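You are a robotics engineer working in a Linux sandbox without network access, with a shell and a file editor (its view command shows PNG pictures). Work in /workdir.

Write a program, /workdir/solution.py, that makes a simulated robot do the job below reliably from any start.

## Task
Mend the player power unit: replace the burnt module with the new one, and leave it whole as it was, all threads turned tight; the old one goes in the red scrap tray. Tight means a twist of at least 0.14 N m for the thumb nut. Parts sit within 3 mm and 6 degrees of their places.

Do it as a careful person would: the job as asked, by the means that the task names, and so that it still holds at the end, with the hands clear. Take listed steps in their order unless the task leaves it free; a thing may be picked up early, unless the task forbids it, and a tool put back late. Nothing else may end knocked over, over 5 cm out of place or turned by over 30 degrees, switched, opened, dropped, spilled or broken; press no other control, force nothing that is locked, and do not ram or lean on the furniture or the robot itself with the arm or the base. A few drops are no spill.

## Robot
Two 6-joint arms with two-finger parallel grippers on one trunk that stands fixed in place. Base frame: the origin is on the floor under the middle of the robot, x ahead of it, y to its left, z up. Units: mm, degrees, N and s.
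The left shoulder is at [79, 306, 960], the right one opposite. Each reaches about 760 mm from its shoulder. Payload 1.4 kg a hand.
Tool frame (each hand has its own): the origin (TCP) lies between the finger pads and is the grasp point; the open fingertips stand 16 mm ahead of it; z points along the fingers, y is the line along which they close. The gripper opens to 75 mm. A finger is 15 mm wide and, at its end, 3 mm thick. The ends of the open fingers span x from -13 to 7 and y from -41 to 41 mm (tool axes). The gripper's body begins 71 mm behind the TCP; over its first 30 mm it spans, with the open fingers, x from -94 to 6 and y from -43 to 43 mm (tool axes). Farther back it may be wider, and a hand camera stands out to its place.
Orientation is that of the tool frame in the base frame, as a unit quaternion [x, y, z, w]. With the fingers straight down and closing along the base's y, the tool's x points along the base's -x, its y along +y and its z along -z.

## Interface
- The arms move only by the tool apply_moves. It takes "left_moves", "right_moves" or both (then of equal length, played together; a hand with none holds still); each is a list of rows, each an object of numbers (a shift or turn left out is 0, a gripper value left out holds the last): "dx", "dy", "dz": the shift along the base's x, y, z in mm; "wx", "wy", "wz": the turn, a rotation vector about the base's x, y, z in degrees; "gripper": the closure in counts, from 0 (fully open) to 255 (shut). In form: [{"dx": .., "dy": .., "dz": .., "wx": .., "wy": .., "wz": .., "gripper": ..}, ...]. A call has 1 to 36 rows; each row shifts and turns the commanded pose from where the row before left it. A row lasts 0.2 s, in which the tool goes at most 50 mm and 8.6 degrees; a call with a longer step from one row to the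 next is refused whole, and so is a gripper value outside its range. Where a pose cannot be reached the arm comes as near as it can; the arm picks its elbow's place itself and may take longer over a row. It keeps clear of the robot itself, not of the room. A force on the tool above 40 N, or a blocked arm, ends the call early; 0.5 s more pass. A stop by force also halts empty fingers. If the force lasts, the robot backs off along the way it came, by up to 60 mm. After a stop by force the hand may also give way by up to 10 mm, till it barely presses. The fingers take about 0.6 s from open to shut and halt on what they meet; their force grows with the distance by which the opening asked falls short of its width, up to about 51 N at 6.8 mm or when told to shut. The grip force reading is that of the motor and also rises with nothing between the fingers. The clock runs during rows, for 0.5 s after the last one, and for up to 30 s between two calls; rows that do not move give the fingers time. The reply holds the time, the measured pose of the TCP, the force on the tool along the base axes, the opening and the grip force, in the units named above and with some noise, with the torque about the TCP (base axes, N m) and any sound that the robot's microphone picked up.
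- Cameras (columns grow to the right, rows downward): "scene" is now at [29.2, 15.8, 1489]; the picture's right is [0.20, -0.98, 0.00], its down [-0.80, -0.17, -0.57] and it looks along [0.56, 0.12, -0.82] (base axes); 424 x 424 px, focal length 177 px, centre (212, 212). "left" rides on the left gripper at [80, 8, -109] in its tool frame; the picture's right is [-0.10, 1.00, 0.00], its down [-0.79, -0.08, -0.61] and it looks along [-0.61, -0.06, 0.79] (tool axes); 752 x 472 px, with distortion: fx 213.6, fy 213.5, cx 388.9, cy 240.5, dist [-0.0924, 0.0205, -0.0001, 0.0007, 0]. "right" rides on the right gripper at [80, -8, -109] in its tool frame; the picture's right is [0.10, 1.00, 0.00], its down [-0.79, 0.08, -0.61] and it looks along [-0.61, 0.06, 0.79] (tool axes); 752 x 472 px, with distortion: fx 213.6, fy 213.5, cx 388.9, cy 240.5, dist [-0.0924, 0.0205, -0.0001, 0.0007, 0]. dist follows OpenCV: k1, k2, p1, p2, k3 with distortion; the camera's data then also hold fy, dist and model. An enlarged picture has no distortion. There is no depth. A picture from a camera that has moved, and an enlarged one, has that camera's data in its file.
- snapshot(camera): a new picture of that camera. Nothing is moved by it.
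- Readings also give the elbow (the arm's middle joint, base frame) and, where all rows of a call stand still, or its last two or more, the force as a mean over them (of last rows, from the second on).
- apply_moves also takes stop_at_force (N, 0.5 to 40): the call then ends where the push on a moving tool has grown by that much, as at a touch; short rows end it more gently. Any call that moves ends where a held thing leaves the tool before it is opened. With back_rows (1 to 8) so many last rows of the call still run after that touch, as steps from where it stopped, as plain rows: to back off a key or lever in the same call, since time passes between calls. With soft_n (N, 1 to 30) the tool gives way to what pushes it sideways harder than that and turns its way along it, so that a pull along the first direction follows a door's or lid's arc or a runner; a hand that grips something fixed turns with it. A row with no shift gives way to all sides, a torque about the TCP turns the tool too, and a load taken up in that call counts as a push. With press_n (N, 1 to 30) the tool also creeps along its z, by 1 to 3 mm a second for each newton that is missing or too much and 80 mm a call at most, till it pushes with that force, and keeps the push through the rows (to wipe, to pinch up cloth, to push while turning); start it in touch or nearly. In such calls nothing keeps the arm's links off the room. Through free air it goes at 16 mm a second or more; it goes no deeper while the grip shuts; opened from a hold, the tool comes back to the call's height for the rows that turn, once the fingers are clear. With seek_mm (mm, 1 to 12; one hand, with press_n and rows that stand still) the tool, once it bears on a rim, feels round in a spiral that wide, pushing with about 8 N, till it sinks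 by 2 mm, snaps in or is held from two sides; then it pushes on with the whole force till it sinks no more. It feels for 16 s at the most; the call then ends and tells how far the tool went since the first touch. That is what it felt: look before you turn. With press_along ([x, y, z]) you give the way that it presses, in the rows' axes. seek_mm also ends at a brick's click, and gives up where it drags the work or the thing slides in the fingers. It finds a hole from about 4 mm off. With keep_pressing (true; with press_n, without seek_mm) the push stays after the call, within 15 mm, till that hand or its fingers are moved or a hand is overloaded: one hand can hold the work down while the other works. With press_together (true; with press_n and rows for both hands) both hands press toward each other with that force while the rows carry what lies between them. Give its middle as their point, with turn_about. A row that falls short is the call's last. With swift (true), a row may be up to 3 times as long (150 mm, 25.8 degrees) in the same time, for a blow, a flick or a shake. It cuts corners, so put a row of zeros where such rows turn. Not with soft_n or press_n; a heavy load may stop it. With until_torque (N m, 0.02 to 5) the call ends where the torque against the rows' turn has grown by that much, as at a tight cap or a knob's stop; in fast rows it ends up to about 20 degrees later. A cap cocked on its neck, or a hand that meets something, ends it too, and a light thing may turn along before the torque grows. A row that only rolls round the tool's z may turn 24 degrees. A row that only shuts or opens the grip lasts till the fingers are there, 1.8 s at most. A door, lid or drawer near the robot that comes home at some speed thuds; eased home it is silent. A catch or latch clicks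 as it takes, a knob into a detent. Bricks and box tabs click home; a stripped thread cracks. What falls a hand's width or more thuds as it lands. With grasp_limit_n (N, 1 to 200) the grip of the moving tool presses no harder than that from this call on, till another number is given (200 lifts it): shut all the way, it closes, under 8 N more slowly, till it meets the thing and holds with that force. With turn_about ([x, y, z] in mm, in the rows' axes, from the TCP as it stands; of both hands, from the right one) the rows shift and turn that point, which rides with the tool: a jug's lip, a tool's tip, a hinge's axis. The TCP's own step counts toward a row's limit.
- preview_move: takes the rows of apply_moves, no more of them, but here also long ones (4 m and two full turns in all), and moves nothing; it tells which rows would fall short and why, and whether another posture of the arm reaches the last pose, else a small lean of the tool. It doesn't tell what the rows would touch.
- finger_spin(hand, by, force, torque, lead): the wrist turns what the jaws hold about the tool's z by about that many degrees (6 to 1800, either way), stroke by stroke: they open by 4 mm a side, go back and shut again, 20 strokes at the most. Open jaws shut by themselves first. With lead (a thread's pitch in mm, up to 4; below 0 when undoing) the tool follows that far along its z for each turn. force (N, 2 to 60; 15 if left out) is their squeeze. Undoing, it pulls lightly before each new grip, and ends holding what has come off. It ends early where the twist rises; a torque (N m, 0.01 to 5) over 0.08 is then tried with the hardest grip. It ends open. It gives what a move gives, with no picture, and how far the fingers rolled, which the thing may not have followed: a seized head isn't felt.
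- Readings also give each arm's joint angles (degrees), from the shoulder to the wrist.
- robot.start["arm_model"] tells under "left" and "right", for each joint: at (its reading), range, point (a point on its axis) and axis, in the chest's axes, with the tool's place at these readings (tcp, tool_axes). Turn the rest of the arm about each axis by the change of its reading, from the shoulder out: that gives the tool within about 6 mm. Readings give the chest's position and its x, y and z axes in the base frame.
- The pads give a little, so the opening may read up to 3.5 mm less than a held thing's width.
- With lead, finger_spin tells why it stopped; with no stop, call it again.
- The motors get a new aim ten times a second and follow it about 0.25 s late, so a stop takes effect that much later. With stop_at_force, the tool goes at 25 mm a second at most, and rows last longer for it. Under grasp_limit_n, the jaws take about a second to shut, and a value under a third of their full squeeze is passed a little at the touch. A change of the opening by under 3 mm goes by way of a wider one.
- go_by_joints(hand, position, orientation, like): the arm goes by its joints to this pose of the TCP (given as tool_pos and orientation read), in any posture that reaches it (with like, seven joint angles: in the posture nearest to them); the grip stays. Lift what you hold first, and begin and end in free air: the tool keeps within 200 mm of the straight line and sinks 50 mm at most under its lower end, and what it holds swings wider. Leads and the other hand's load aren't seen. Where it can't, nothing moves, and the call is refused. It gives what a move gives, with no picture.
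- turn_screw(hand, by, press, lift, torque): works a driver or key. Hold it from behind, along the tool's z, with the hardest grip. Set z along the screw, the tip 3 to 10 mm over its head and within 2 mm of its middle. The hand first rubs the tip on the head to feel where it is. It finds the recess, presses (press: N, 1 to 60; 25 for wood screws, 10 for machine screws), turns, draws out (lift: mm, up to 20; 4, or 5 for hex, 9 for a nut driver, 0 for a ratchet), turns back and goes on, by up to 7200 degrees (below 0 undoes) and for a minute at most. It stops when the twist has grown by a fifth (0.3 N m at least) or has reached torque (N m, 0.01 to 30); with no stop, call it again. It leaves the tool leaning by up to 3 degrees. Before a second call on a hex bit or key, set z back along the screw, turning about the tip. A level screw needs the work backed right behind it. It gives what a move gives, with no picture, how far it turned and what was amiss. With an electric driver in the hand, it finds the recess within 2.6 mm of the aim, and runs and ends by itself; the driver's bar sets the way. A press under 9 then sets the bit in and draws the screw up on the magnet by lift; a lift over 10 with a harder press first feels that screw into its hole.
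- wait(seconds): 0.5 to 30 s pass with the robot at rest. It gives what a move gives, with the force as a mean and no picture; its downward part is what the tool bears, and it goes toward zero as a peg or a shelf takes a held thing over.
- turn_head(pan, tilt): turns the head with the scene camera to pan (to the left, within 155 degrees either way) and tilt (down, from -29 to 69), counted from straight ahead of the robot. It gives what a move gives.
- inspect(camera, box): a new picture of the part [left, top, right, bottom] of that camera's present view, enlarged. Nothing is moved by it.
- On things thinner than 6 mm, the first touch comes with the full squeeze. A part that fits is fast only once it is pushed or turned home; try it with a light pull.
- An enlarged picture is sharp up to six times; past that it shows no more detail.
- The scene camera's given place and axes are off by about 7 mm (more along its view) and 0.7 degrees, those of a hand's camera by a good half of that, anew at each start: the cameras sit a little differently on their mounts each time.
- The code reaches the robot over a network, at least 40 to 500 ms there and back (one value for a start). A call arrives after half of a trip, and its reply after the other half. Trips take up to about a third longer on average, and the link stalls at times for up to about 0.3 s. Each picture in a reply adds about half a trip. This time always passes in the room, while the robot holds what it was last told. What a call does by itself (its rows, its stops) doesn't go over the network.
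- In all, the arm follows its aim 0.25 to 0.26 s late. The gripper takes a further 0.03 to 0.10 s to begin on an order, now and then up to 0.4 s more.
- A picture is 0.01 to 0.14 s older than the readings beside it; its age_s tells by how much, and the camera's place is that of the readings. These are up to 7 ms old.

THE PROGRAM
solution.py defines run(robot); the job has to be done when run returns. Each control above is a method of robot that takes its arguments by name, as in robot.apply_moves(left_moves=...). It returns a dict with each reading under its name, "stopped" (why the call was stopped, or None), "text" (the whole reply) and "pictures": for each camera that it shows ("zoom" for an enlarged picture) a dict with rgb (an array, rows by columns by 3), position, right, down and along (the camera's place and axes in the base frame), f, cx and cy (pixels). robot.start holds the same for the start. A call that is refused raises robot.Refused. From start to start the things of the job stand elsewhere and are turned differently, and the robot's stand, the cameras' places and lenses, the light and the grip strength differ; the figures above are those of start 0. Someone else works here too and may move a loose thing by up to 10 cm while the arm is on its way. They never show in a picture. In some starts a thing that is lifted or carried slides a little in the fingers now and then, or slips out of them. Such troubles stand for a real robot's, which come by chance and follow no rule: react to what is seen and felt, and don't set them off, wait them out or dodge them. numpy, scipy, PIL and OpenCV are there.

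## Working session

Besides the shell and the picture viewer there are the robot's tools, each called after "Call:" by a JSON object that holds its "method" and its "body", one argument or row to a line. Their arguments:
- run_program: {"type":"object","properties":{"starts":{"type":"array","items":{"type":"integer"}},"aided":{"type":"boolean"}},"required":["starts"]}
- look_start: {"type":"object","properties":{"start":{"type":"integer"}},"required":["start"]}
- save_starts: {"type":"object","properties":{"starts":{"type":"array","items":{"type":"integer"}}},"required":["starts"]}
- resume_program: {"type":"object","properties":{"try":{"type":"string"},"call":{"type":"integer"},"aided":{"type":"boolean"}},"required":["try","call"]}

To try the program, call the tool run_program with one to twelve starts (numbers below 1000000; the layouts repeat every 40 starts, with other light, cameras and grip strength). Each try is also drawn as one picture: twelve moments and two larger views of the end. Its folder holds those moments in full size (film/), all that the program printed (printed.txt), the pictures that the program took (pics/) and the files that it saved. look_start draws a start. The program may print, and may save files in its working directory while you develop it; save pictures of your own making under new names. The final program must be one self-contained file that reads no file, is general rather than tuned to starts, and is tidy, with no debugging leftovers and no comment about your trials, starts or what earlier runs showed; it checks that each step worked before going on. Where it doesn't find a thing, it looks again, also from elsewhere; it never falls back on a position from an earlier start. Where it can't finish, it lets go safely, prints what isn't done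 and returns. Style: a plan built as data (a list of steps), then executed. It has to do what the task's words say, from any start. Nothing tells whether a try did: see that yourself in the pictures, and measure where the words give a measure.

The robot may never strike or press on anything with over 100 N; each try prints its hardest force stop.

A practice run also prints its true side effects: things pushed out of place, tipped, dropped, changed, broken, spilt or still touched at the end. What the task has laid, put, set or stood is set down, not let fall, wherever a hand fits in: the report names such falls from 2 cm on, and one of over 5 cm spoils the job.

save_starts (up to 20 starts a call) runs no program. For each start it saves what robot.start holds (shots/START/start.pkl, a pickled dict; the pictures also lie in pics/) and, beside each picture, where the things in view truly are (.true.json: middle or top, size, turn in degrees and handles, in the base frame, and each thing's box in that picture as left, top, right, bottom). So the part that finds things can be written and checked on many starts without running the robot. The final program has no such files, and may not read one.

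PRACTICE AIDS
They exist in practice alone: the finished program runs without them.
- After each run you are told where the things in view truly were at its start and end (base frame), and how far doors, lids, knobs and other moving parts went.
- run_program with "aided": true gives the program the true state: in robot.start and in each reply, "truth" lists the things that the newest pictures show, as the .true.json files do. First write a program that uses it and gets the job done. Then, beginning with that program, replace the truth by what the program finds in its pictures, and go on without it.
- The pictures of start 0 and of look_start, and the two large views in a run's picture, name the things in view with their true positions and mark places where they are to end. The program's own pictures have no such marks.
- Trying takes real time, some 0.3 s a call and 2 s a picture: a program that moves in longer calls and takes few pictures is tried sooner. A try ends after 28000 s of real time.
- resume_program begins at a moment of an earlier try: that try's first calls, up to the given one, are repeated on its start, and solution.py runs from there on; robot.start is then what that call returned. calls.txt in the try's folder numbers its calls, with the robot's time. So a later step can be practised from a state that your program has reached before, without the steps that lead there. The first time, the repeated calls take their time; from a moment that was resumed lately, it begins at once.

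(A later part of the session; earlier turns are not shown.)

Call:
{"method": "run_program", "body": {
  "starts": [1105,1149,1194,1236,1245,1286,1321,1364,1426,1448,1503,1530]
}}

```text
start 1105: the program ran to its end; ended at 1094 s after 758 calls; force stops 0; side effects: none; picture: runs/056_start1105/film.png
truly, at the start (base frame, mm): power unit case middle [414.0, 43.0, 780.0], turned -83.0 degrees; heat sink middle [405.0, 62.0, 781.0], turned -83.0 degrees; vented cover middle [414.0, 43.0, 793.0], turned -83.0 degrees; new module middle [542.0, -243.0, 760.0], turned -130.0 degrees; thumb nut middle [404.0, 121.0, 809.0], turned -83.0 degrees; thumb nut middle [424.0, -34.0, 809.0], turned -83.0 degrees; red scrap tray top [414.0, -193.0, 754.0], turned 51.0 degrees; scrap tray middle [414.0, -193.0, 760.0], turned 51.0 degrees; parts pad middle [514.0, -204.0, 754.0], turned -90.0 degrees; soldering iron middle [667.0, -305.0, 789.0], turned 0.0 degrees; power unit leaflet middle [432.0, -523.0, 883.0], turned -90.0 degrees
truly, at the end (base frame, mm): power unit case middle [411.0, 37.0, 780.0], turned -81.0 degrees; heat sink middle [402.0, 56.0, 781.0], turned -81.0 degrees; vented cover middle [412.0, 36.0, 793.0], turned -82.0 degrees; new module middle [402.0, 56.0, 771.0], turned -81.0 degrees; heat sink clamp middle [402.0, 56.0, 789.0], turned -81.0 degrees; thumb nut middle [400.0, 114.0, 809.0], turned 171.0 degrees; thumb nut middle [423.0, -40.0, 809.0], turned -102.0 degrees; burnt module middle [417.0, -197.0, 761.0], turned -55.0 degrees; red scrap tray top [416.0, -196.0, 754.0], turned 51.0 degrees; power unit leaflet middle [432.0, -523.0, 883.0], turned -90.0 degrees; scrap tray middle [416.0, -196.0, 760.0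], turned 51.0 degrees; parts pad middle [514.0, -204.0, 754.0], turned -90.0 degrees
truly, parts that move: meter dial turns from 0 (shut) to 180 (open) degrees: 90 at the start, 90 to 90 on the way, 90 at the end; tweezers leg turns from 0 (shut) to 4 (open) degrees: -0 at the start, -0 to -0 on the way, -0 at the end; narrow ribbon cable turns from -12 (shut) to 80 (open) degrees: 2 at the start, 2 to 2 on the way, 2 at the end; wide ribbon cable turns from -12 (shut) to 80 (open) degrees: -0 at the start, -0 to -0 on the way, -0 at the end; pump release button slides from 0 (shut) to 2 (open) mm: -0 at the start, -0 to -0 on the way, -0 at the end; pump plunger slides from 0 (shut) to 36 (open) mm: -0 at the start, -0 to -0 on the way, -0 at the end
fit new module: the new module is not where it was taken to be
fit new module: the new module is not where it was taken to be
fit new module: the new module is not where it was taken to be
fit new module: the new module is not where it was taken to be
The power unit is mended.

start 1149: the program ran to its end; ended at 549 s after 322 calls; force stops 0; side effects: pu module is still touched; picture: runs/056_start1149/film.png
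truly, at the start (base frame, mm): power unit case middle [436.0, 122.0, 780.0], turned -78.0 degrees; heat sink middle [426.0, 140.0, 781.0], turned -78.0 degrees; vented cover middle [436.0, 122.0, 793.0], turned -78.0 degrees; new module middle [533.0, -149.0, 760.0], turned 16.0 degrees; thumb nut middle [419.0, 198.0, 809.0], turned -78.0 degrees; thumb nut middle [453.0, 46.0, 809.0], turned -78.0 degrees; red scrap tray top [429.0, -64.0, 754.0], turned -92.0 degrees; scrap tray middle [429.0, -64.0, 760.0], turned -92.0 degrees; parts pad middle [515.0, -104.0, 754.0], turned -90.0 degrees; power unit leaflet middle [413.0, -400.0, 883.0], turned -91.0 degrees; soldering iron middle [668.0, -205.0, 789.0], turned 0.0 degrees
truly, at the end (base frame, mm): power unit case middle [435.0, 219.0, 780.0], turned -95.0 degrees; heat sink middle [505.0, 411.0, 756.0], turned 14.0 degrees; vented cover middle [456.0, 538.0, 777.0], turned -58.0 degrees; new module middle [201.0, -348.0, 962.0], turned 78.0 degrees; heat sink clamp middle [415.0, 450.0, 759.0], turned -56.0 degrees; thumb nut middle [454.0, 376.0, 757.0], turned 104.0 degrees; thumb nut middle [401.0, 358.0, 757.0], turned -117.0 degrees; burnt module middle [430.0, -66.0, 761.0], turned -45.0 degrees; red scrap tray top [429.0, -64.0, 754.0], turned -92.0 degrees; power unit leaflet middle [413.0, -400.0, 883.0], turned -91.0 degrees; scrap tray middle [429.0, -64.0, 760.0], turned -92.0 degrees
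truly, parts that move: tweezers leg turns from 0 (shut) to 4 (open) degrees: -0 at the start, -0 to -0 on the way, -0 at the end; meter dial turns from 0 (shut) to 180 (open) degrees: 90 at the start, 90 to 90 on the way, 90 at the end; pump release button slides from 0 (shut) to 2 (open) mm: -0 at the start, -0 to -0 on the way, -0 at the end; pump plunger slides from 0 (shut) to 36 (open) mm: -0 at the start, -0 to -0 on the way, -0 at the end; narrow ribbon cable turns from -12 (shut) to 80 (open) degrees: 2 at the start, 2 to 2 on the way, 2 at the end; wide ribbon cable turns from -12 (shut) to 80 (open) degrees: -0 at the start, -0 to -0 on the way, -0 at the end
fit new module: the right arm cannot reach its aim
fit new module: the right arm cannot reach its aim
fit new module: the right arm cannot reach its aim
fit new module: the right arm cannot reach its aim
fit new module: the right arm cannot reach its aim
fit new module: the right arm cannot reach its aim
fit new module: the right arm cannot reach its aim
fit new module: the right arm cannot reach its aim
fit new module: the right arm cannot reach its aim
fit new module: the right arm cannot reach its aim
fit new module: the right arm cannot reach its aim
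fit new module: the right arm cannot reach its aim
empty_hands: the right arm cannot reach its aim
empty_hands: the right arm cannot reach its aim
empty_hands: the right arm cannot reach its aim
empty_hands: the right arm cannot reach its aim
empty_hands: the right arm cannot reach its aim
empty_hands: the right arm cannot reach its aim
empty_hands: the right arm cannot reach its aim
empty_hands: the right arm cannot reach its aim
empty_hands: the right arm cannot reach its aim
empty_hands: the right arm cannot reach its aim
empty_hands: the right arm cannot reach its aim
empty_hands: the right arm cannot reach its aim
Not done: fit new module; fit heat sink; fit clamp; fit cover; screw_on right nut; screw_on left nut; put_back; stand_clear

start 1194: the program ran to its end; ended at 1214 s after 736 calls; force stops 0; side effects: none; picture: runs/056_start1194/film.png
truly, at the start (base frame, mm): power unit case middle [521.0, 98.0, 780.0], turned -88.0 degrees; vented cover middle [521.0, 98.0, 793.0], turned -88.0 degrees; new module middle [651.0, 7.0, 757.0], turned 101.0 degrees; thumb nut middle [519.0, 176.0, 809.0], turned -88.0 degrees; thumb nut middle [523.0, 20.0, 809.0], turned -88.0 degrees; red scrap tray top [540.0, -75.0, 754.0], turned -90.0 degrees; scrap tray middle [540.0, -75.0, 760.0], turned -90.0 degrees
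truly, at the end (base frame, mm): power unit case middle [518.0, 99.0, 780.0], turned -86.0 degrees; heat sink middle [511.0, 118.0, 781.0], turned -86.0 degrees; vented cover middle [518.0, 98.0, 793.0], turned -87.0 degrees; new module middle [510.0, 118.0, 771.0], turned -87.0 degrees; heat sink clamp middle [510.0, 118.0, 789.0], turned -86.0 degrees; thumb nut middle [513.0, 176.0, 809.0], turned 149.0 degrees; thumb nut middle [522.0, 21.0, 809.0], turned 112.0 degrees; burnt module middle [541.0, -76.0, 761.0], turned -39.0 degrees; red scrap tray top [542.0, -76.0, 754.0], turned -90.0 degrees; power unit leaflet middle [568.0, -359.0, 883.0], turned -92.0 degrees
truly, parts that move: tweezers leg turns from 0 (shut) to 4 (open) degrees: -0 at the start, -0 to -0 on the way, -0 at the end; pump release button slides from 0 (shut) to 2 (open) mm: -0 at the start, -0 to -0 on the way, -0 at the end; pump plunger slides from 0 (shut) to 36 (open) mm: -0 at the start, -0 to -0 on the way, -0 at the end
screw_on left nut: the left nut does not show where it lay
The power unit is mended.

start 1236: the program ran to its end; ended at 987 s after 763 calls; force stops 0; side effects: none; picture: runs/056_start1236/film.png
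truly, at the start (base frame, mm): power unit case middle [521.0, 217.0, 780.0], turned -80.0 degrees; heat sink middle [512.0, 235.0, 781.0], turned -80.0 degrees; vented cover middle [521.0, 217.0, 793.0], turned -80.0 degrees; new module middle [652.0, 96.0, 757.0], turned 165.0 degrees; thumb nut middle [508.0, 293.0, 809.0], turned -80.0 degrees; red scrap tray top [570.0, -34.0, 754.0], turned 165.0 degrees; scrap tray middle [570.0, -34.0, 760.0], turned 165.0 degrees
truly, at the end (base frame, mm): power unit case middle [519.0, 216.0, 780.0], turned -81.0 degrees; heat sink middle [510.0, 234.0, 781.0], turned -80.0 degrees; vented cover middle [519.0, 216.0, 793.0], turned -81.0 degrees; new module middle [510.0, 235.0, 771.0], turned -80.0 degrees; heat sink clamp middle [510.0, 235.0, 789.0], turned -81.0 degrees; thumb nut middle [506.0, 293.0, 809.0], turned 137.0 degrees; thumb nut middle [531.0, 139.0, 809.0], turned -57.0 degrees; burnt module middle [578.0, -34.0, 761.0], turned -32.0 degrees; red scrap tray top [575.0, -38.0, 754.0], turned 165.0 degrees; power unit leaflet middle [578.0, -372.0, 883.0], turned -91.0 degrees
truly, parts that move: pump release button slides from 0 (shut) to 2 (open) mm: -0 at the start, -0 to -0 on the way, -0 at the end; pump plunger slides from 0 (shut) to 36 (open) mm: -0 at the start, -0 to -0 on the way, -0 at the end; tweezers leg turns from 0 (shut) to 4 (open) degrees: -0 at the start, -0 to -0 on the way, -0 at the end; narrow ribbon cable turns from -12 (shut) to 80 (open) degrees: 2 at the start, 2 to 2 on the way, 2 at the end
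The power unit is mended.

start 1245: the program ran to its end; ended at 1105 s after 739 calls; force stops 0; side effects: none; picture: runs/056_start1245/film.png
truly, at the start (base frame, mm): power unit case middle [395.0, 135.0, 780.0], turned -99.0 degrees; heat sink middle [392.0, 155.0, 781.0], turned -99.0 degrees; vented cover middle [395.0, 135.0, 793.0], turned -99.0 degrees; new module middle [496.0, -90.0, 757.0], turned 46.0 degrees; thumb nut middle [407.0, 212.0, 809.0], turned -99.0 degrees; thumb nut middle [382.0, 58.0, 809.0], turned -99.0 degrees; red scrap tray top [365.0, -46.0, 754.0], turned -121.0 degrees; scrap tray middle [365.0, -46.0, 760.0], turned -121.0 degrees; parts pad middle [465.0, -55.0, 754.0], turned -90.0 degrees; power unit leaflet middle [382.0, -354.0, 883.0], turned -93.0 degrees; soldering iron middle [618.0, -155.0, 789.0], turned 0.0 degrees; solder reel middle [586.0, -228.0, 761.0], turned 0.0 degrees; player front panel middle [672.0, 172.0, 789.0], turned -5.0 degrees; iron stand middle [629.0, -155.0, 779.0], turned -90.0 degrees; large cross screwdriver middle [624.0, 126.0, 795.0], turned -178.0 degrees
truly, at the end (base frame, mm): power unit case middle [395.0, 137.0, 780.0], turned -100.0 degrees; heat sink middle [393.0, 157.0, 781.0], turned -100.0 degrees; vented cover middle [395.0, 138.0, 793.0], turned -100.0 degrees; new module middle [393.0, 157.0, 771.0], turned -100.0 degrees; heat sink clamp middle [393.0, 157.0, 789.0], turned -100.0 degrees; thumb nut middle [408.0, 214.0, 809.0], turned -76.0 degrees; thumb nut middle [382.0, 60.0, 809.0], turned -111.0 degrees; burnt module middle [369.0, -50.0, 761.0], turned -51.0 degrees; red scrap tray top [366.0, -47.0, 754.0], turned -121.0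 degrees; power unit leaflet middle [382.0, -354.0, 883.0], turned -93.0 degrees; scrap tray middle [366.0, -47.0, 760.0], turned -121.0 degrees
truly, parts that move: tweezers leg turns from 0 (shut) to 4 (open) degrees: -0 at the start, -0 to -0 on the way, -0 at the end; meter dial turns from 0 (shut) to 180 (open) degrees: 90 at the start, 90 to 90 on the way, 90 at the end; pump release button slides from 0 (shut) to 2 (open) mm: -0 at the start, -0 to -0 on the way, -0 at the end; pump plunger slides from 0 (shut) to 36 (open) mm: -0 at the start, -0 to -0 on the way, -0 at the end; narrow ribbon cable turns from -12 (shut) to 80 (open) degrees: 2 at the start, 2 to 2 on the way, 2 at the end
The power unit is mended.

start 1286: the program ran to its end; ended at 957 s after 640 calls; force stops 0; side effects: none; picture: runs/056_start1286/film.png
truly, at the start (base frame, mm): power unit case middle [486.0, 116.0, 780.0], turned -107.0 degrees; heat sink middle [486.0, 137.0, 781.0], turned -107.0 degrees; vented cover middle [486.0, 116.0, 793.0], turned -107.0 degrees; new module middle [544.0, -161.0, 757.0], turned -145.0 degrees; thumb nut middle [508.0, 191.0, 809.0], turned -107.0 degrees; thumb nut middle [463.0, 42.0, 809.0], turned -107.0 degrees; red scrap tray top [440.0, -125.0, 754.0], turned -90.0 degrees; scrap tray middle [440.0, -125.0, 760.0], turned -90.0 degrees; parts pad middle [565.0, -105.0, 754.0], turned -90.0 degrees; power unit leaflet middle [474.0, -406.0, 883.0], turned -90.0 degrees
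truly, at the end (base frame, mm): power unit case middle [484.0, 128.0, 780.0], turned -106.0 degrees; heat sink middle [483.0, 148.0, 781.0], turned -106.0 degrees; vented cover middle [484.0, 127.0, 793.0], turned -106.0 degrees; new module middle [483.0, 149.0, 771.0], turned -105.0 degrees; heat sink clamp middle [483.0, 149.0, 789.0], turned -106.0 degrees; thumb nut middle [505.0, 203.0, 809.0], turned -104.0 degrees; thumb nut middle [463.0, 52.0, 809.0], turned -120.0 degrees; burnt module middle [442.0, -128.0, 761.0], turned -69.0 degrees; red scrap tray top [441.0, -126.0, 754.0], turned -90.0 degrees; power unit leaflet middle [474.0, -406.0, 883.0], turned -90.0 degrees; scrap tray middle [441.0, -126.0, 760.0], turned -90.0 degrees
truly, parts that move: pump release button slides from 0 (shut) to 2 (open) mm: -0 at the start, -0 to -0 on the way, -0 at the end; pump plunger slides from 0 (shut) to 36 (open) mm: -0 at the start, -0 to -0 on the way, -0 at the end; narrow ribbon cable turns from -12 (shut) to 80 (open) degrees: 2 at the start, 2 to 2 on the way, 2 at the end; tweezers leg turns from 0 (shut) to 4 (open) degrees: -0 at the start, -0 to -0 on the way, -0 at the end; wide ribbon cable turns from -12 (shut) to 80 (open) degrees: -0 at the start, -0 to -0 on the way, -0 at the end
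fit heat sink: the heat sink does not lie flat on its seat
screw_on left nut: the left nut does not show where it lay
The power unit is mended.

start 1321: the program ran to its end; ended at 969 s after 685 calls; force stops 0; side effects: none; picture: runs/056_start1321/film.png
truly, at the start (base frame, mm): power unit case middle [401.0, 130.0, 780.0], turned -71.0 degrees; heat sink middle [389.0, 147.0, 781.0], turned -71.0 degrees; vented cover middle [401.0, 130.0, 793.0], turned -71.0 degrees; new module middle [479.0, -115.0, 757.0], turned -117.0 degrees; thumb nut middle [376.0, 204.0, 809.0], turned -71.0 degrees; thumb nut middle [426.0, 56.0, 809.0], turned -71.0 degrees; red scrap tray top [369.0, -72.0, 754.0], turned -71.0 degrees; scrap tray middle [369.0, -72.0, 760.0], turned -71.0 degrees; parts pad middle [465.0, -55.0, 754.0], turned -90.0 degrees; power unit leaflet middle [373.0, -362.0, 883.0], turned -92.0 degrees; soldering iron middle [618.0, -155.0, 789.0], turned 0.0 degrees; solder reel middle [586.0, -228.0, 761.0], turned 0.0 degrees; player front panel middle [672.0, 172.0, 789.0], turned -5.0 degrees; iron stand middle [629.0, -155.0, 779.0], turned -90.0 degrees; large cross screwdriver middle [624.0, 126.0, 795.0], turned -178.0 degrees
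truly, at the end (base frame, mm): power unit case middle [397.0, 134.0, 780.0], turned -71.0 degrees; heat sink middle [385.0, 151.0, 781.0], turned -71.0 degrees; vented cover middle [397.0, 134.0, 793.0], turned -71.0 degrees; new module middle [384.0, 151.0, 771.0], turned -71.0 degrees; heat sink clamp middle [384.0, 151.0, 789.0], turned -71.0 degrees; thumb nut middle [371.0, 208.0, 809.0], turned 160.0 degrees; thumb nut middle [423.0, 61.0, 809.0], turned 172.0 degrees; burnt module middle [376.0, -76.0, 761.0], turned -8.0 degrees; red scrap tray top [370.0, -73.0, 754.0], turned -71.0 degrees; power unit leaflet middle [373.0, -362.0, 883.0], turned -92.0 degrees; scrap tray middle [370.0, -73.0, 760.0], turned -71.0 degrees
truly, parts that move: meter dial turns from 0 (shut) to 180 (open) degrees: 90 at the start, 90 to 90 on the way, 90 at the end; pump release button slides from 0 (shut) to 2 (open) mm: -0 at the start, -0 to -0 on the way, -0 at the end; pump plunger slides from 0 (shut) to 36 (open) mm: -0 at the start, -0 to -0 on the way, -0 at the end; tweezers leg turns from 0 (shut) to 4 (open) degrees: -0 at the start, -0 to -0 on the way, -0 at the end; narrow ribbon cable turns from -12 (shut) to 80 (open) degrees: 2 at the start, 2 to 2 on the way, 2 at the end
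The power unit is mended.

start 1364: the program ran to its end; ended at 1101 s after 741 calls; force stops 0; side effects: pu leaflet on the floor; picture: runs/056_start1364/film.png
truly, at the start (base frame, mm): power unit case middle [479.0, 111.0, 780.0], turned -123.0 degrees; vented cover middle [479.0, 111.0, 793.0], turned -123.0 degrees; new module middle [572.0, -168.0, 757.0], turned 180.0 degrees; thumb nut middle [522.0, 176.0, 809.0], turned -123.0 degrees; thumb nut middle [437.0, 46.0, 809.0], turned -123.0 degrees; red scrap tray top [467.0, -128.0, 754.0], turned -66.0 degrees; scrap tray middle [467.0, -128.0, 760.0], turned -66.0 degrees; parts pad middle [565.0, -105.0, 754.0], turned -90.0 degrees
truly, at the end (base frame, mm): power unit case middle [475.0, 121.0, 780.0], turned -125.0 degrees; heat sink middle [482.0, 141.0, 781.0], turned -126.0 degrees; vented cover middle [474.0, 121.0, 793.0], turned -126.0 degrees; new module middle [481.0, 141.0, 771.0], turned -126.0 degrees; heat sink clamp middle [481.0, 141.0, 789.0], turned -125.0 degrees; thumb nut middle [520.0, 185.0, 809.0], turned -132.0 degrees; thumb nut middle [430.0, 58.0, 809.0], turned 98.0 degrees; burnt module middle [458.0, -105.0, 761.0], turned -55.0 degrees; red scrap tray top [460.0, -118.0, 754.0], turned -76.0 degrees; scrap tray middle [460.0, -118.0, 760.0], turned -76.0 degrees
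truly, parts that move: meter dial turns from 0 (shut) to 180 (open) degrees: 90 at the start, 90 to 90 on the way, 90 at the end; pump release button slides from 0 (shut) to 2 (open) mm: -0 at the start, -0 to -0 on the way, -0 at the end; pump plunger slides from 0 (shut) to 36 (open) mm: -0 at the start, -0 to -0 on the way, -0 at the end; narrow ribbon cable turns from -12 (shut) to 80 (open) degrees: 2 at the start, 2 to 2 on the way, 2 at the end; tweezers leg turns from 0 (shut) to 4 (open) degrees: -0 at the start, -0 to -0 on the way, -0 at the end; wide ribbon cable turns from -12 (shut) to 80 (open) degrees: -0 at the start, -0 to -0 on the way, -0 at the end
take_off clamp: the right arm stopped in row 3 (right hand): the arm was blocked (hand on something outside); the commanded pose is now the measured one
fit new module: the fingers do not get down to the new module
fit new module: the new module is not where it was taken to be
fit new module: the new module is not where it was taken to be
fit new module: the new module is not where it was taken to be
fit new module: the new module lies where neither hand can get at it
fit new module: the new module has moved in the fingers
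The power unit is mended.

start 1426: the program ran to its end; ended at 886 s after 604 calls; force stops 0; side effects: none; picture: runs/056_start1426/film.png
truly, at the start (base frame, mm): power unit case middle [476.0, 95.0, 780.0], turned -58.0 degrees; vented cover middle [476.0, 95.0, 793.0], turned -58.0 degrees; new module middle [564.0, -66.0, 757.0], turned 102.0 degrees; thumb nut middle [435.0, 161.0, 809.0], turned -58.0 degrees; thumb nut middle [518.0, 29.0, 809.0], turned -58.0 degrees; red scrap tray top [446.0, -108.0, 754.0], turned 15.0 degrees; scrap tray middle [446.0, -108.0, 760.0], turned 15.0 degrees; parts pad middle [565.0, -155.0, 754.0], turned -90.0 degrees; power unit leaflet middle [474.0, -442.0, 883.0], turned -95.0 degrees
truly, at the end (base frame, mm): power unit case middle [476.0, 91.0, 780.0], turned -60.0 degrees; heat sink middle [461.0, 105.0, 781.0], turned -60.0 degrees; vented cover middle [477.0, 90.0, 793.0], turned -60.0 degrees; new module middle [461.0, 105.0, 771.0], turned -60.0 degrees; heat sink clamp middle [461.0, 105.0, 789.0], turned -60.0 degrees; thumb nut middle [437.0, 158.0, 809.0], turned -70.0 degrees; thumb nut middle [515.0, 23.0, 809.0], turned -59.0 degrees; burnt module middle [449.0, -109.0, 761.0], turned -47.0 degrees; red scrap tray top [446.0, -108.0, 754.0], turned 15.0 degrees; power unit leaflet middle [474.0, -442.0, 883.0], turned -95.0 degrees; scrap tray middle [446.0, -108.0, 760.0], turned 15.0 degrees
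truly, parts that move: meter dial turns from 0 (shut) to 180 (open) degrees: 90 at the start, 90 to 90 on the way, 90 at the end; narrow ribbon cable turns from -12 (shut) to 80 (open) degrees: 2 at the start, 2 to 2 on the way, 2 at the end; pump release button slides from 0 (shut) to 2 (open) mm: -0 at the start, -0 to -0 on the way, -0 at the end; pump plunger slides from 0 (shut) to 36 (open) mm: -0 at the start, -0 to -0 on the way, -0 at the end; wide ribbon cable turns from -12 (shut) to 80 (open) degrees: -0 at the start, -0 to -0 on the way, -0 at the end; tweezers leg turns from 0 (shut) to 4 (open) degrees: -0 at the start, -0 to -0 on the way, -0 at the end
The power unit is mended.

start 1448: the program ran to its end; ended at 923 s after 679 calls; force stops 0; side effects: none; picture: runs/056_start1448/film.png
truly, at the start (base frame, mm): power unit case middle [476.0, 143.0, 780.0], turned -102.0 degrees; heat sink middle [475.0, 164.0, 781.0], turned -102.0 degrees; vented cover middle [476.0, 143.0, 793.0], turned -102.0 degrees; new module middle [582.0, 72.0, 757.0], turned -93.0 degrees; thumb nut middle [492.0, 220.0, 809.0], turned -102.0 degrees; thumb nut middle [461.0, 67.0, 809.0], turned -102.0 degrees; red scrap tray top [440.0, -75.0, 754.0], turned -90.0 degrees; scrap tray middle [440.0, -75.0, 760.0], turned -90.0 degrees; parts pad middle [565.0, -55.0, 754.0], turned -90.0 degrees; power unit leaflet middle [472.0, -357.0, 883.0], turned -86.0 degrees
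truly, at the end (base frame, mm): power unit case middle [472.0, 146.0, 780.0], turned -102.0 degrees; heat sink middle [470.0, 167.0, 781.0], turned -101.0 degrees; vented cover middle [472.0, 146.0, 793.0], turned -102.0 degrees; new module middle [470.0, 167.0, 771.0], turned -101.0 degrees; heat sink clamp middle [470.0, 167.0, 789.0], turned -102.0 degrees; thumb nut middle [488.0, 223.0, 809.0], turned -77.0 degrees; thumb nut middle [457.0, 70.0, 809.0], turned -111.0 degrees; burnt module middle [444.0, -78.0, 761.0], turned -6.0 degrees; red scrap tray top [440.0, -75.0, 754.0], turned -90.0 degrees; power unit leaflet middle [472.0, -357.0, 883.0], turned -86.0 degrees; scrap tray middle [440.0, -75.0, 760.0], turned -90.0 degrees
truly, parts that move: tweezers leg turns from 0 (shut) to 4 (open) degrees: -0 at the start, -0 to -0 on the way, -0 at the end; pump release button slides from 0 (shut) to 2 (open) mm: -0 at the start, -0 to -0 on the way, -0 at the end; pump plunger slides from 0 (shut) to 36 (open) mm: -0 at the start, -0 to -0 on the way, -0 at the end; narrow ribbon cable turns from -12 (shut) to 80 (open) degrees: 2 at the start, 2 to 2 on the way, 2 at the end
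The power unit is mended.

start 1503: the program ran to its end; ended at 957 s after 680 calls; force stops 0; side effects: none; picture: runs/056_start1503/film.png
truly, at the start (base frame, mm): power unit case middle [474.0, 182.0, 780.0], turned -39.0 degrees; vented cover middle [474.0, 182.0, 793.0], turned -39.0 degrees; new module middle [536.0, -120.0, 757.0], turned 75.0 degrees; thumb nut middle [414.0, 231.0, 809.0], turned -39.0 degrees; thumb nut middle [535.0, 133.0, 809.0], turned -39.0 degrees; red scrap tray top [440.0, -75.0, 754.0], turned -90.0 degrees; scrap tray middle [440.0, -75.0, 760.0], turned -90.0 degrees; parts pad middle [565.0, -55.0, 754.0], turned -90.0 degrees; power unit leaflet middle [489.0, -375.0, 883.0], turned -90.0 degrees
truly, at the end (base frame, mm): power unit case middle [468.0, 183.0, 780.0], turned -38.0 degrees; heat sink middle [449.0, 191.0, 781.0], turned -38.0 degrees; vented cover middle [469.0, 183.0, 793.0], turned -38.0 degrees; new module middle [449.0, 191.0, 771.0], turned -38.0 degrees; heat sink clamp middle [449.0, 191.0, 789.0], turned -38.0 degrees; thumb nut middle [407.0, 231.0, 809.0], turned -15.0 degrees; thumb nut middle [530.0, 135.0, 809.0], turned -39.0 degrees; burnt module middle [442.0, -76.0, 761.0], turned -44.0 degrees; red scrap tray top [440.0, -75.0, 754.0], turned -90.0 degrees; power unit leaflet middle [489.0, -375.0, 883.0], turned -90.0 degrees; scrap tray middle [440.0, -75.0, 760.0], turned -90.0 degrees
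truly, parts that move: tweezers leg turns from 0 (shut) to 4 (open) degrees: -0 at the start, -0 to -0 on the way, -0 at the end; pump release button slides from 0 (shut) to 2 (open) mm: -0 at the start, -0 to -0 on the way, -0 at the end; pump plunger slides from 0 (shut) to 36 (open) mm: -0 at the start, -0 to -0 on the way, -0 at the end; narrow ribbon cable turns from -12 (shut) to 80 (open) degrees: 2 at the start, 2 to 2 on the way, 2 at the end; top grey drawer unit drawer slides from 0 (shut) to 455 (open) mm: 0 at the start, 0 to 0 on the way, 0 at the end
fit cover: the left arm stopped in row 9 (left hand): the held thing left the tool; the commanded pose is now the measured one
The power unit is mended.

start 1530: the program ran to its end; ended at 1263 s after 686 calls; force stops 0; side effects: none; picture: runs/056_start1530/film.png
truly, at the start (base frame, mm): power unit case middle [415.0, 98.0, 780.0], turned -73.0 degrees; heat sink middle [403.0, 115.0, 781.0], turned -73.0 degrees; vented cover middle [415.0, 98.0, 793.0], turned -73.0 degrees; new module middle [507.0, -43.0, 757.0], turned -23.0 degrees; thumb nut middle [392.0, 173.0, 809.0], turned -73.0 degrees; thumb nut middle [437.0, 23.0, 809.0], turned -73.0 degrees; red scrap tray top [403.0, -83.0, 754.0], turned 150.0 degrees; scrap tray middle [403.0, -83.0, 760.0], turned 150.0 degrees; parts pad middle [515.0, -105.0, 754.0], turned -90.0 degrees; power unit leaflet middle [432.0, -390.0, 883.0], turned -87.0 degrees; soldering iron middle [668.0, -205.0, 789.0], turned 0.0 degrees; solder reel middle [636.0, -278.0, 761.0], turned 0.0 degrees; iron stand middle [679.0, -205.0, 779.0], turned -90.0 degrees
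truly, at the end (base frame, mm): power unit case middle [408.0, 96.0, 780.0], turned -72.0 degrees; heat sink middle [396.0, 113.0, 781.0], turned -72.0 degrees; vented cover middle [408.0, 95.0, 793.0], turned -73.0 degrees; new module middle [396.0, 113.0, 771.0], turned -72.0 degrees; heat sink clamp middle [396.0, 113.0, 789.0], turned -72.0 degrees; thumb nut middle [384.0, 170.0, 809.0], turned -53.0 degrees; thumb nut middle [432.0, 21.0, 809.0], turned 121.0 degrees; burnt module middle [404.0, -88.0, 761.0], turned -49.0 degrees; red scrap tray top [404.0, -84.0, 754.0], turned 150.0 degrees; power unit leaflet middle [432.0, -390.0, 883.0], turned -87.0 degrees; scrap tray middle [404.0, -84.0, 760.0], turned 150.0 degrees
truly, parts that move: tweezers leg turns from 0 (shut) to 4 (open) degrees: -0 at the start, -0 to -0 on the way, -0 at the end; pump release button slides from 0 (shut) to 2 (open) mm: -0 at the start, -0 to -0 on the way, -0 at the end; pump plunger slides from 0 (shut) to 36 (open) mm: -0 at the start, -0 to -0 on the way, -0 at the end; narrow ribbon cable turns from -12 (shut) to 80 (open) degrees: 2 at the start, 2 to 2 on the way, 2 at the end; wide ribbon cable turns from -12 (shut) to 80 (open) degrees: -0 at the start, -0 to -0 on the way, -0 at the end
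The power unit is mended.
```

```bash
cd /workdir/runs; ls 056_start1149 056_start1364; ls 056_start1364/pics | wc -l; sed -n '255,300p' 056_start1149/calls.txt | cut -c1-260; echo; grep -n -i "blocked" 056_start1364/calls.txt | cut -c1-300
```

```text
056_start1149:
calls.txt
film
film.png
pics
printed.txt
solution.py

056_start1364:
calls.txt
film
film.png
pics
printed.txt
solution.py
476
255 427.9 s inspect
256 428.7 s inspect
257 429.4 s inspect
258 435.1 s apply_moves
259 440.5 s apply_moves
260 440.6 s inspect
261 441.7 s inspect
262 442.6 s inspect
263 443.2 s inspect
264 444.2 s inspect
265 450.0 s apply_moves
266 456.8 s apply_moves
267 456.9 s inspect
268 459.9 s apply_moves
269 460.0 s inspect
270 462.1 s apply_moves
271 463.0 s apply_moves
272 464.5 s apply_moves
273 465.6 s apply_moves
274 465.7 s inspect
275 470.4 s apply_moves
276 471.7 s apply_moves
277 473.7 s apply_moves
278 475.1 s apply_moves
279 476.5 s apply_moves
280 477.7 s apply_moves
281 479.1 s apply_moves
282 480.4 s apply_moves
283 482.4 s apply_moves
284 483.7 s apply_moves
285 485.7 s apply_moves
286 487.0 s apply_moves
287 489.0 s apply_moves
288 490.4 s apply_moves
289 492.4 s apply_moves
290 493.7 s apply_moves
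291 495.6 s apply_moves
292 496.9 s apply_moves
293 498.9 s apply_moves
294 500.3 s apply_moves
295 502.3 s apply_moves
296 503.8 s apply_moves
297 505.2 s apply_moves
298 506.5 s apply_moves
299 509.6 s apply_moves
300 510.9 s apply_moves
```

View /workdir/runs/056_start1364/film.png

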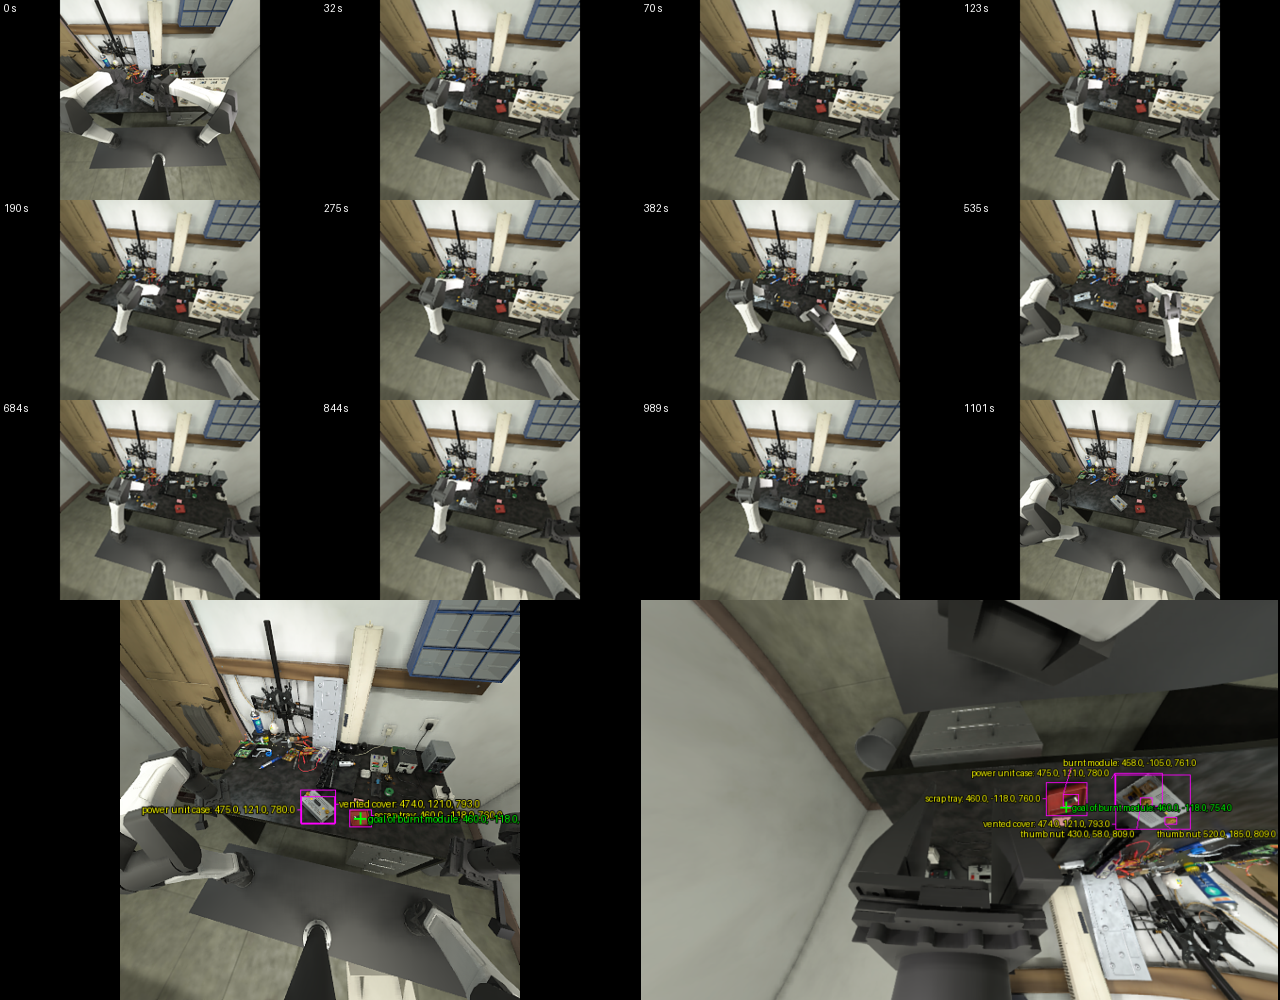

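```bash
cd /workdir; cat src/60_bench.py
```

```text
# ---------------------------------------------------------------- the things' places, and the looks that keep them true

SEATED = (0.7, 0.7, 0.5, 1, 1, 1.5)     # how far a thing may be from its believed place: mm and degrees
LYING = (4, 4, 1.5, 2, 2, 6)
ROUGH = (8, 8, 4, 3, 3, 6)              # as another camera saw it, or not flat on the bench
FLAT = (8, 8, 1, 1, 1, 6)
HELD = (2, 0.5, 2, 2, 5, 2)
GOOD_FIT, CLEAR_FIT = 0.6, 0.76
FARTHEST = 760.0                        # nothing beyond this x can be reached
FREE_DEPTH = 240.0                      # of the strip along the bench's edge on which things may be put
CLUTTER = Solid.prism(rectangle(0, 800, -50, 50), 0, 70)
LEAFLET_ROOM = Solid([(x, y, z) for y in (-425, 3) for x, z in ((-8, 0), (320, 0), (134, 270), (320, 270))])

Sighting = namedtuple("Sighting", "worth pose middle camera")


def around(T, points, margin):
    """The points at a pose, each with a cube round it."""
    return (apply(T, points)[:, None] + margin * np.array(list(product((-1, 1), repeat=3)))).reshape(-1, 3)


class Workbench:
    """A thing is on the "unit", on the "bench" or in a hand ("left", "right"); its place is in that frame."""

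    def __init__(self, link):
        self.link, self.world = link, World(link.readings)
        self.arms = {name: Arm(link, self.world, name) for name in ("left", "right")}
        self.things = make_things()
        self.top = Solid.prism(rectangle(100, 1400, -1000, 1200), -200, -1)
        self.edge, self.leaflet, self.unit_found = 200.0, None, False

    def frame(self, thing):
        """The pose of what the thing is on, as a function of the filter's state."""
        if thing.on in self.arms:
            hand, joints = thing.on, self.arms[thing.on].joints()
            return lambda state=None: self.world.tool(hand, joints, state)
        return self.world.unit if thing.on == "unit" else self.world.bench

    def pose(self, thing):
        return self.frame(thing)() @ thing.place

    def put(self, thing, on, T=None):
        """Note what the thing is on now."""
        T = self.pose(thing) if T is None else T
        thing.on = on
        thing.place = inv(self.frame(thing)()) @ T

    def forget(self, thing):
        if thing.on:
            thing.last_known, thing.on = apply(self.pose(thing), thing.middle), None

    def off_seat(self, thing):
        """How far the thing is from its seat, along the unit's axes."""
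        return (inv(self.world.unit()) @ self.pose(thing))[:3, 3] - thing.seat.place[:3, 3]

    def on_seat(self, thing, height):
        """Whether it is taken to lie level on its mate, less than this far up."""
        *aside, up = self.off_seat(thing)
        return norm(aside) < 3 and -3 < up < height and tilt_of(self.pose(thing)) < 4

    def held_by(self, arm):
        return next((thing for thing in self.things.values() if thing.on == arm.name), None)

    def unit_parts(self):
        return [thing for thing in self.things.values() if thing.on == "unit"]

    def solids(self, *without):
        """All that stands on the bench or is held, as solids with their poses."""
        solids = [(solid, self.pose(thing)) for thing in self.things.values() for solid in thing.solids
                  if thing.on and thing not in without and (self.unit_found or thing.on != "unit")]
        if self.leaflet is not None and LEAFLET_ROOM not in without:
            solids.append((LEAFLET_ROOM, self.world.bench() @ self.leaflet))
        return solids

    def clutter(self):
        """Blocks for the back of the bench, which is taken to be full but for the room round the things of the job."""
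        corners = np.concatenate([apply(self.pose(thing), thing.corners) for thing in self.things.values()
                                  if thing.on in ("bench", "unit")])
        return [(CLUTTER, self.world.bench() @ flat(
            np.max(corners[np.abs(corners[:, 1] - y) < 85, 0] + 45, initial=self.edge + FREE_DEPTH), y, 0))
            for y in range(-400, 900, 100)]

    def blockers(self, *without):
        return self.solids(*without) + [(solid, arm.tool()) for arm in self.arms.values()
                                        for solid in finger_solids(round(arm.opening()))]

    def see_fingers(self, arm):
        """Learn how the hand's camera sits on the gripper."""
        view = arm.look(around(arm.tool(), [(4, -30, 0), (4, 30, 0)], 20))

        def tool(state):
            return self.world.tool(arm.name, self.world.joints_in(view), state)
        fit = self.world.search(view, fingers_shape(arm.opening()), tool, np.eye(4), np.zeros(6))
        if fit.score < GOOD_FIT:
            raise Setback(f"the {arm.name} fingers are not made out")
        self.world.learn(view, fit, tool, np.eye(4), np.zeros(6))

    def see_unit(self, arm):
        """Place the unit and the hand against each other, by the cover or else by the open case."""
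        world, cover, case = self.world, self.things["cover"], self.things["case"]
        outer, slack = (cover, (0.5, 0.5, 0.2, 0.2, 0.2, 0.4)) if cover.on == "unit" else (case, np.zeros(6))
        shape, local = outer.shape, outer.seat.place
        for *doubt, joints in ((0.5, 0.5, 0.3, 0), (6, 6, 4, 0.7), (30, 30, 12, 1.5)):
            world.loosen(World.UNIT, doubt)
            world.loosen(World.JOINTS[arm.name], joints)
            view = arm.look(around(world.unit() @ local, shape.edges[::9, 0], 2 * doubt[0]))
            fit = world.search(view, shape, world.unit, local, slack, self.blockers(outer, case))
            if merit(fit) > GOOD_FIT:
                world.learn(view, fit, world.unit, local, slack)
                return
        self.unit_found = False
        raise Setback("the power unit does not show where it stood")

    def see(self, arm, thing, slack=None, least=GOOD_FIT):
        """Whether the thing shows near its believed place, which is then put right."""
        place, frame = thing.place, self.frame(thing)
        plain = thing.on == "bench" and lowest(thing, place) < 3 and levelled(thing, place) is not None
        if plain:
            place = lying_at(thing, *apply(place, thing.middle)[:2], 0, levelled(thing, place)[:3, :3])
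        if slack is None:
            on_bench = LYING if plain and thing.seen_by == arm.name else ROUGH
            slack = {"unit": SEATED, "bench": on_bench}.get(thing.on, HELD)
        view = arm.look(around(self.pose(thing), thing.corners, 6 + 2 * slack[0]))
        places = [place] + ([] if thing.flip is None or thing.on == "unit" else [place @ thing.flip])
        fits = [self.world.search(view, thing.shape, frame, place, slack, self.blockers(thing)) for place in places]
        which = -1 if merit(fits[-1]) > merit(fits[0]) + (0.04 if thing.on in self.arms else 0.015) else 0
        if merit(fits[which]) < least:
            return False
        if plain or thing.on != "bench":
            trust = np.multiply(slack, 1 if merit(fits[which]) > CLEAR_FIT else 3)
            self.world.learn(view, fits[which], frame, places[which], trust)
        thing.place, thing.seen_by = inv(frame()) @ self.world.camera(view) @ fits[which].pose, arm.name
        return True

    def take_bearings(self, arm):
        """Put the hand's camera right by the big flat things that it has in view."""
        def in_view(points):
            *across, depth = apply(inv(arm.tool() @ self.world.mounts[arm.name]), points.mean(0))
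            return depth < 350 and (np.abs(across) < np.multiply(depth, (1.3, 0.9))).all()
        for thing in (self.things[name] for name in LANDMARKS):
            if thing.on and in_view(apply(self.pose(thing), thing.corners)):
                self.see(arm, thing, FLAT, least=SURE)
        if self.leaflet is not None:
            foot = around(self.world.bench() @ self.leaflet, [(0, -20, 0), (193, 0, 0)], 30)
            if in_view(foot):
                self.place_leaflet(arm.look(foot))

    def place_leaflet(self, view):
        """Put the leaflet's place right, if it shows clearly: the hands may have to work close beside it."""
        world, slack = self.world, (12, 7, 1, 0.5, 0.5, 2.5)
        fit = world.search(view, leaflet_shape(), world.bench, self.leaflet, slack, self.blockers(LEAFLET_ROOM))
        if merit(fit) > CLEAR_FIT:
            if view.camera in self.arms:
                world.learn(view, fit, world.bench, self.leaflet, slack)
            T = world.camera(view) @ fit.pose
            self.leaflet = flat(*T[:2, 3], 0, yaw_of(T))

    def met(self, eye, points, *without):
        """For each line from the eye to a point, the share of its length at which it first meets a solid."""
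        shares = [solid.crossing(apply(inv(P), eye), apply(inv(P), points), 0) for solid, P in self.solids(*without)]
        return np.min(shares + [np.full(len(points), np.inf)], 0)

    def supported(self, eye, thing, T):
        """The poses along the line of sight at which the thing lies on the bench, or on what stands in that line."""
        ray, on_bench = apply(T, thing.middle) - eye, self.world.bench()[2, 3] - lowest(thing, T)
        shares = self.met(eye, apply(T, thing.shape.edges[::7, 0]), thing)
        rises = np.maximum((shares - 1) * ray[2], on_bench) - on_bench
        rises = np.unique((np.r_[0, np.percentile(rises, (0, 70, 98), method="nearest")] / 2).round()) * 2
        return [shifted(T, *(ray * (on_bench + rise) / ray[2])) for rise in rises]

    def rested(self, eye, thing, T, within=None):
        """The nearest pose, as seen from there, in which the thing lies flat on something; T itself if it leans."""
        def doubt(rest):
            under = np.r_[apply(rest, thing.middle)[:2], self.world.bench()[2, 3]]
            ground = under[2] + 100 * max(0, 1 - self.met(under + 100 * UP, under[None], thing)[0])
            return abs(rest[2, 3] - T[2, 3]) + min(8, abs(lowest(thing, rest) - ground))
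        lying = levelled(thing, T, within)
        return T if lying is None else min(self.supported(eye, thing, lying), key=doubt)

    def pick_out(self, view, thing, rise=None, hints=()):
        """The places in this view at which the thing may lie, the likeliest first; rise is its height, where known."""
        camera, height = self.world.camera(view), self.world.bench()[2, 3]
        bench_map, eye = BenchMap(view, camera, height, max(1.5, thing.size.max() / 50)), camera[:3, 3]
        likeness = bench_map.likeness(thing.paint)
        blockers = [(solid, inv(camera) @ T) for solid, T in self.blockers(thing)]
        twins = [apply(self.pose(other), other.middle) - eye for other in self.things.values()
                 if other is not thing and other.on and (other.size == thing.size).all()]

        def rests(T):
            return self.supported(eye, thing, T) if rise is None else [T]

        def possible(T):
            middle = apply(T, thing.middle)
            return self.edge - 10 < middle[0] < FARTHEST and all(
                norm(np.cross(twin, middle - eye)) > 12 * norm(middle - eye) for twin in twins)

        def worth(fit):
            """How well its edges and its paint show, less what speaks against the pose."""
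            T = camera @ fit.pose
            count = len(thing.shape.visible(fit.pose))
            whole = min(1, fit.count / np.clip(0.85 * count, 55, 0.4 * count + 50))
            unpainted = max(0, 0.55 * fit.count / max(count, 1) - bench_map.match(likeness, thing.shape, T)[0])
            afloat = min(abs(rest[2, 3] - T[2, 3]) for rest in rests(T))
            against = 0.8 * unpainted + 0.004 * afloat + 0.05 * (levelled(thing, T) is None)
            return possible(T) * (fit.score + fit.even) / 2 * whole - against * 250 / max(fit.count, 250)
        guesses = [T for T in patches(bench_map, likeness, thing, rise or 0)[:30] if possible(T)]
        leaning = slanted(view, camera, bench_map, likeness, thing, guesses[:4], blockers) if rise is None else []
        guesses = [*hints, *leaning, *(rest for T in guesses for rest in rests(T))]
        fits = recognise(view, camera, thing, guesses[:45], blockers, worth)
        found = [(worth(fit), self.rested(eye, thing, camera @ fit.pose)) for fit in fits]
        return [Sighting(value, T, apply(T, thing.middle), view.camera) for value, T in found if value > FAINT]

    def promise(self, thing, sighting):
        """A sighting's worth, less what speaks against its place: in the clutter at the back, or far from the last."""
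        away = 0 if thing.last_known is None else norm(sighting.middle - thing.last_known)
        return sighting.worth - 0.002 * max(0, sighting.middle[0] - self.edge - 270) - 0.0002 * away

    def believe(self, thing, sighting):
        self.put(thing, "bench", sighting.pose)
        thing.seen_by = sighting.camera

    def scene_views(self):
        """Pictures of the head camera: closer ones of the bench's left and right, then one of all of it."""
        plain = View(self.link.call("snapshot", camera="scene")["pictures"]["scene"], "scene")
        to_camera = inv(plain.given) @ self.world.bench()
        return [self.link.zoom("scene", plain.project(apply(to_camera, np.c_[rectangle(280, 720, *span), np.zeros(4)])))
                for span in ((-20, 520), (-380, 160), (-480, 720))]

    def find_unit(self, views):
        """Whether the head camera's pictures place the unit: by the cover, or roughly by the open case."""
        world, closed = self.world, self.things["cover"].on == "unit"
        outer = self.things["cover" if closed else "case"]
        for view in views:
            for sighting in self.pick_out(view, outer, outer.seat.place[2, 3]):
                if sighting.worth > (SURE if closed else FAINT):
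                    world.state[World.UNIT] = *sighting.pose[:2, 3], yaw_of(sighting.pose) % 180 - 180
                    world.loosen(World.UNIT, (10, 10, 4))
                    if closed:
                        fit = world.search(view, outer.shape, world.unit, outer.seat.place, SEATED)
                        world.learn(view, fit, world.unit, outer.seat.place, SEATED)
                    return True
        return False

    def find_fixtures(self, view):
        """The bench's edge and the leaflet."""
        x, y, z = self.world.unit()[:3, 3]
        bench_map = BenchMap(view, self.world.camera(view), z)
        self.edge = bench_map.front_edge(x - 40, y - 100, y + 250)
        corner = bench_map.paper_corner(self.edge, y - 120)
        if corner is not None:
            self.leaflet = flat(*corner, 0)
            self.place_leaflet(view)

    def note(self, thing, views):
        """Take a loose thing to lie where one of these pictures clearly shows it."""
        for view in views:
            best = max(self.pick_out(view, thing), key=lambda sighting: self.promise(thing, sighting), default=None)
            if best and self.promise(thing, best) > LIKELY:
                self.believe(thing, best)
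                return
```

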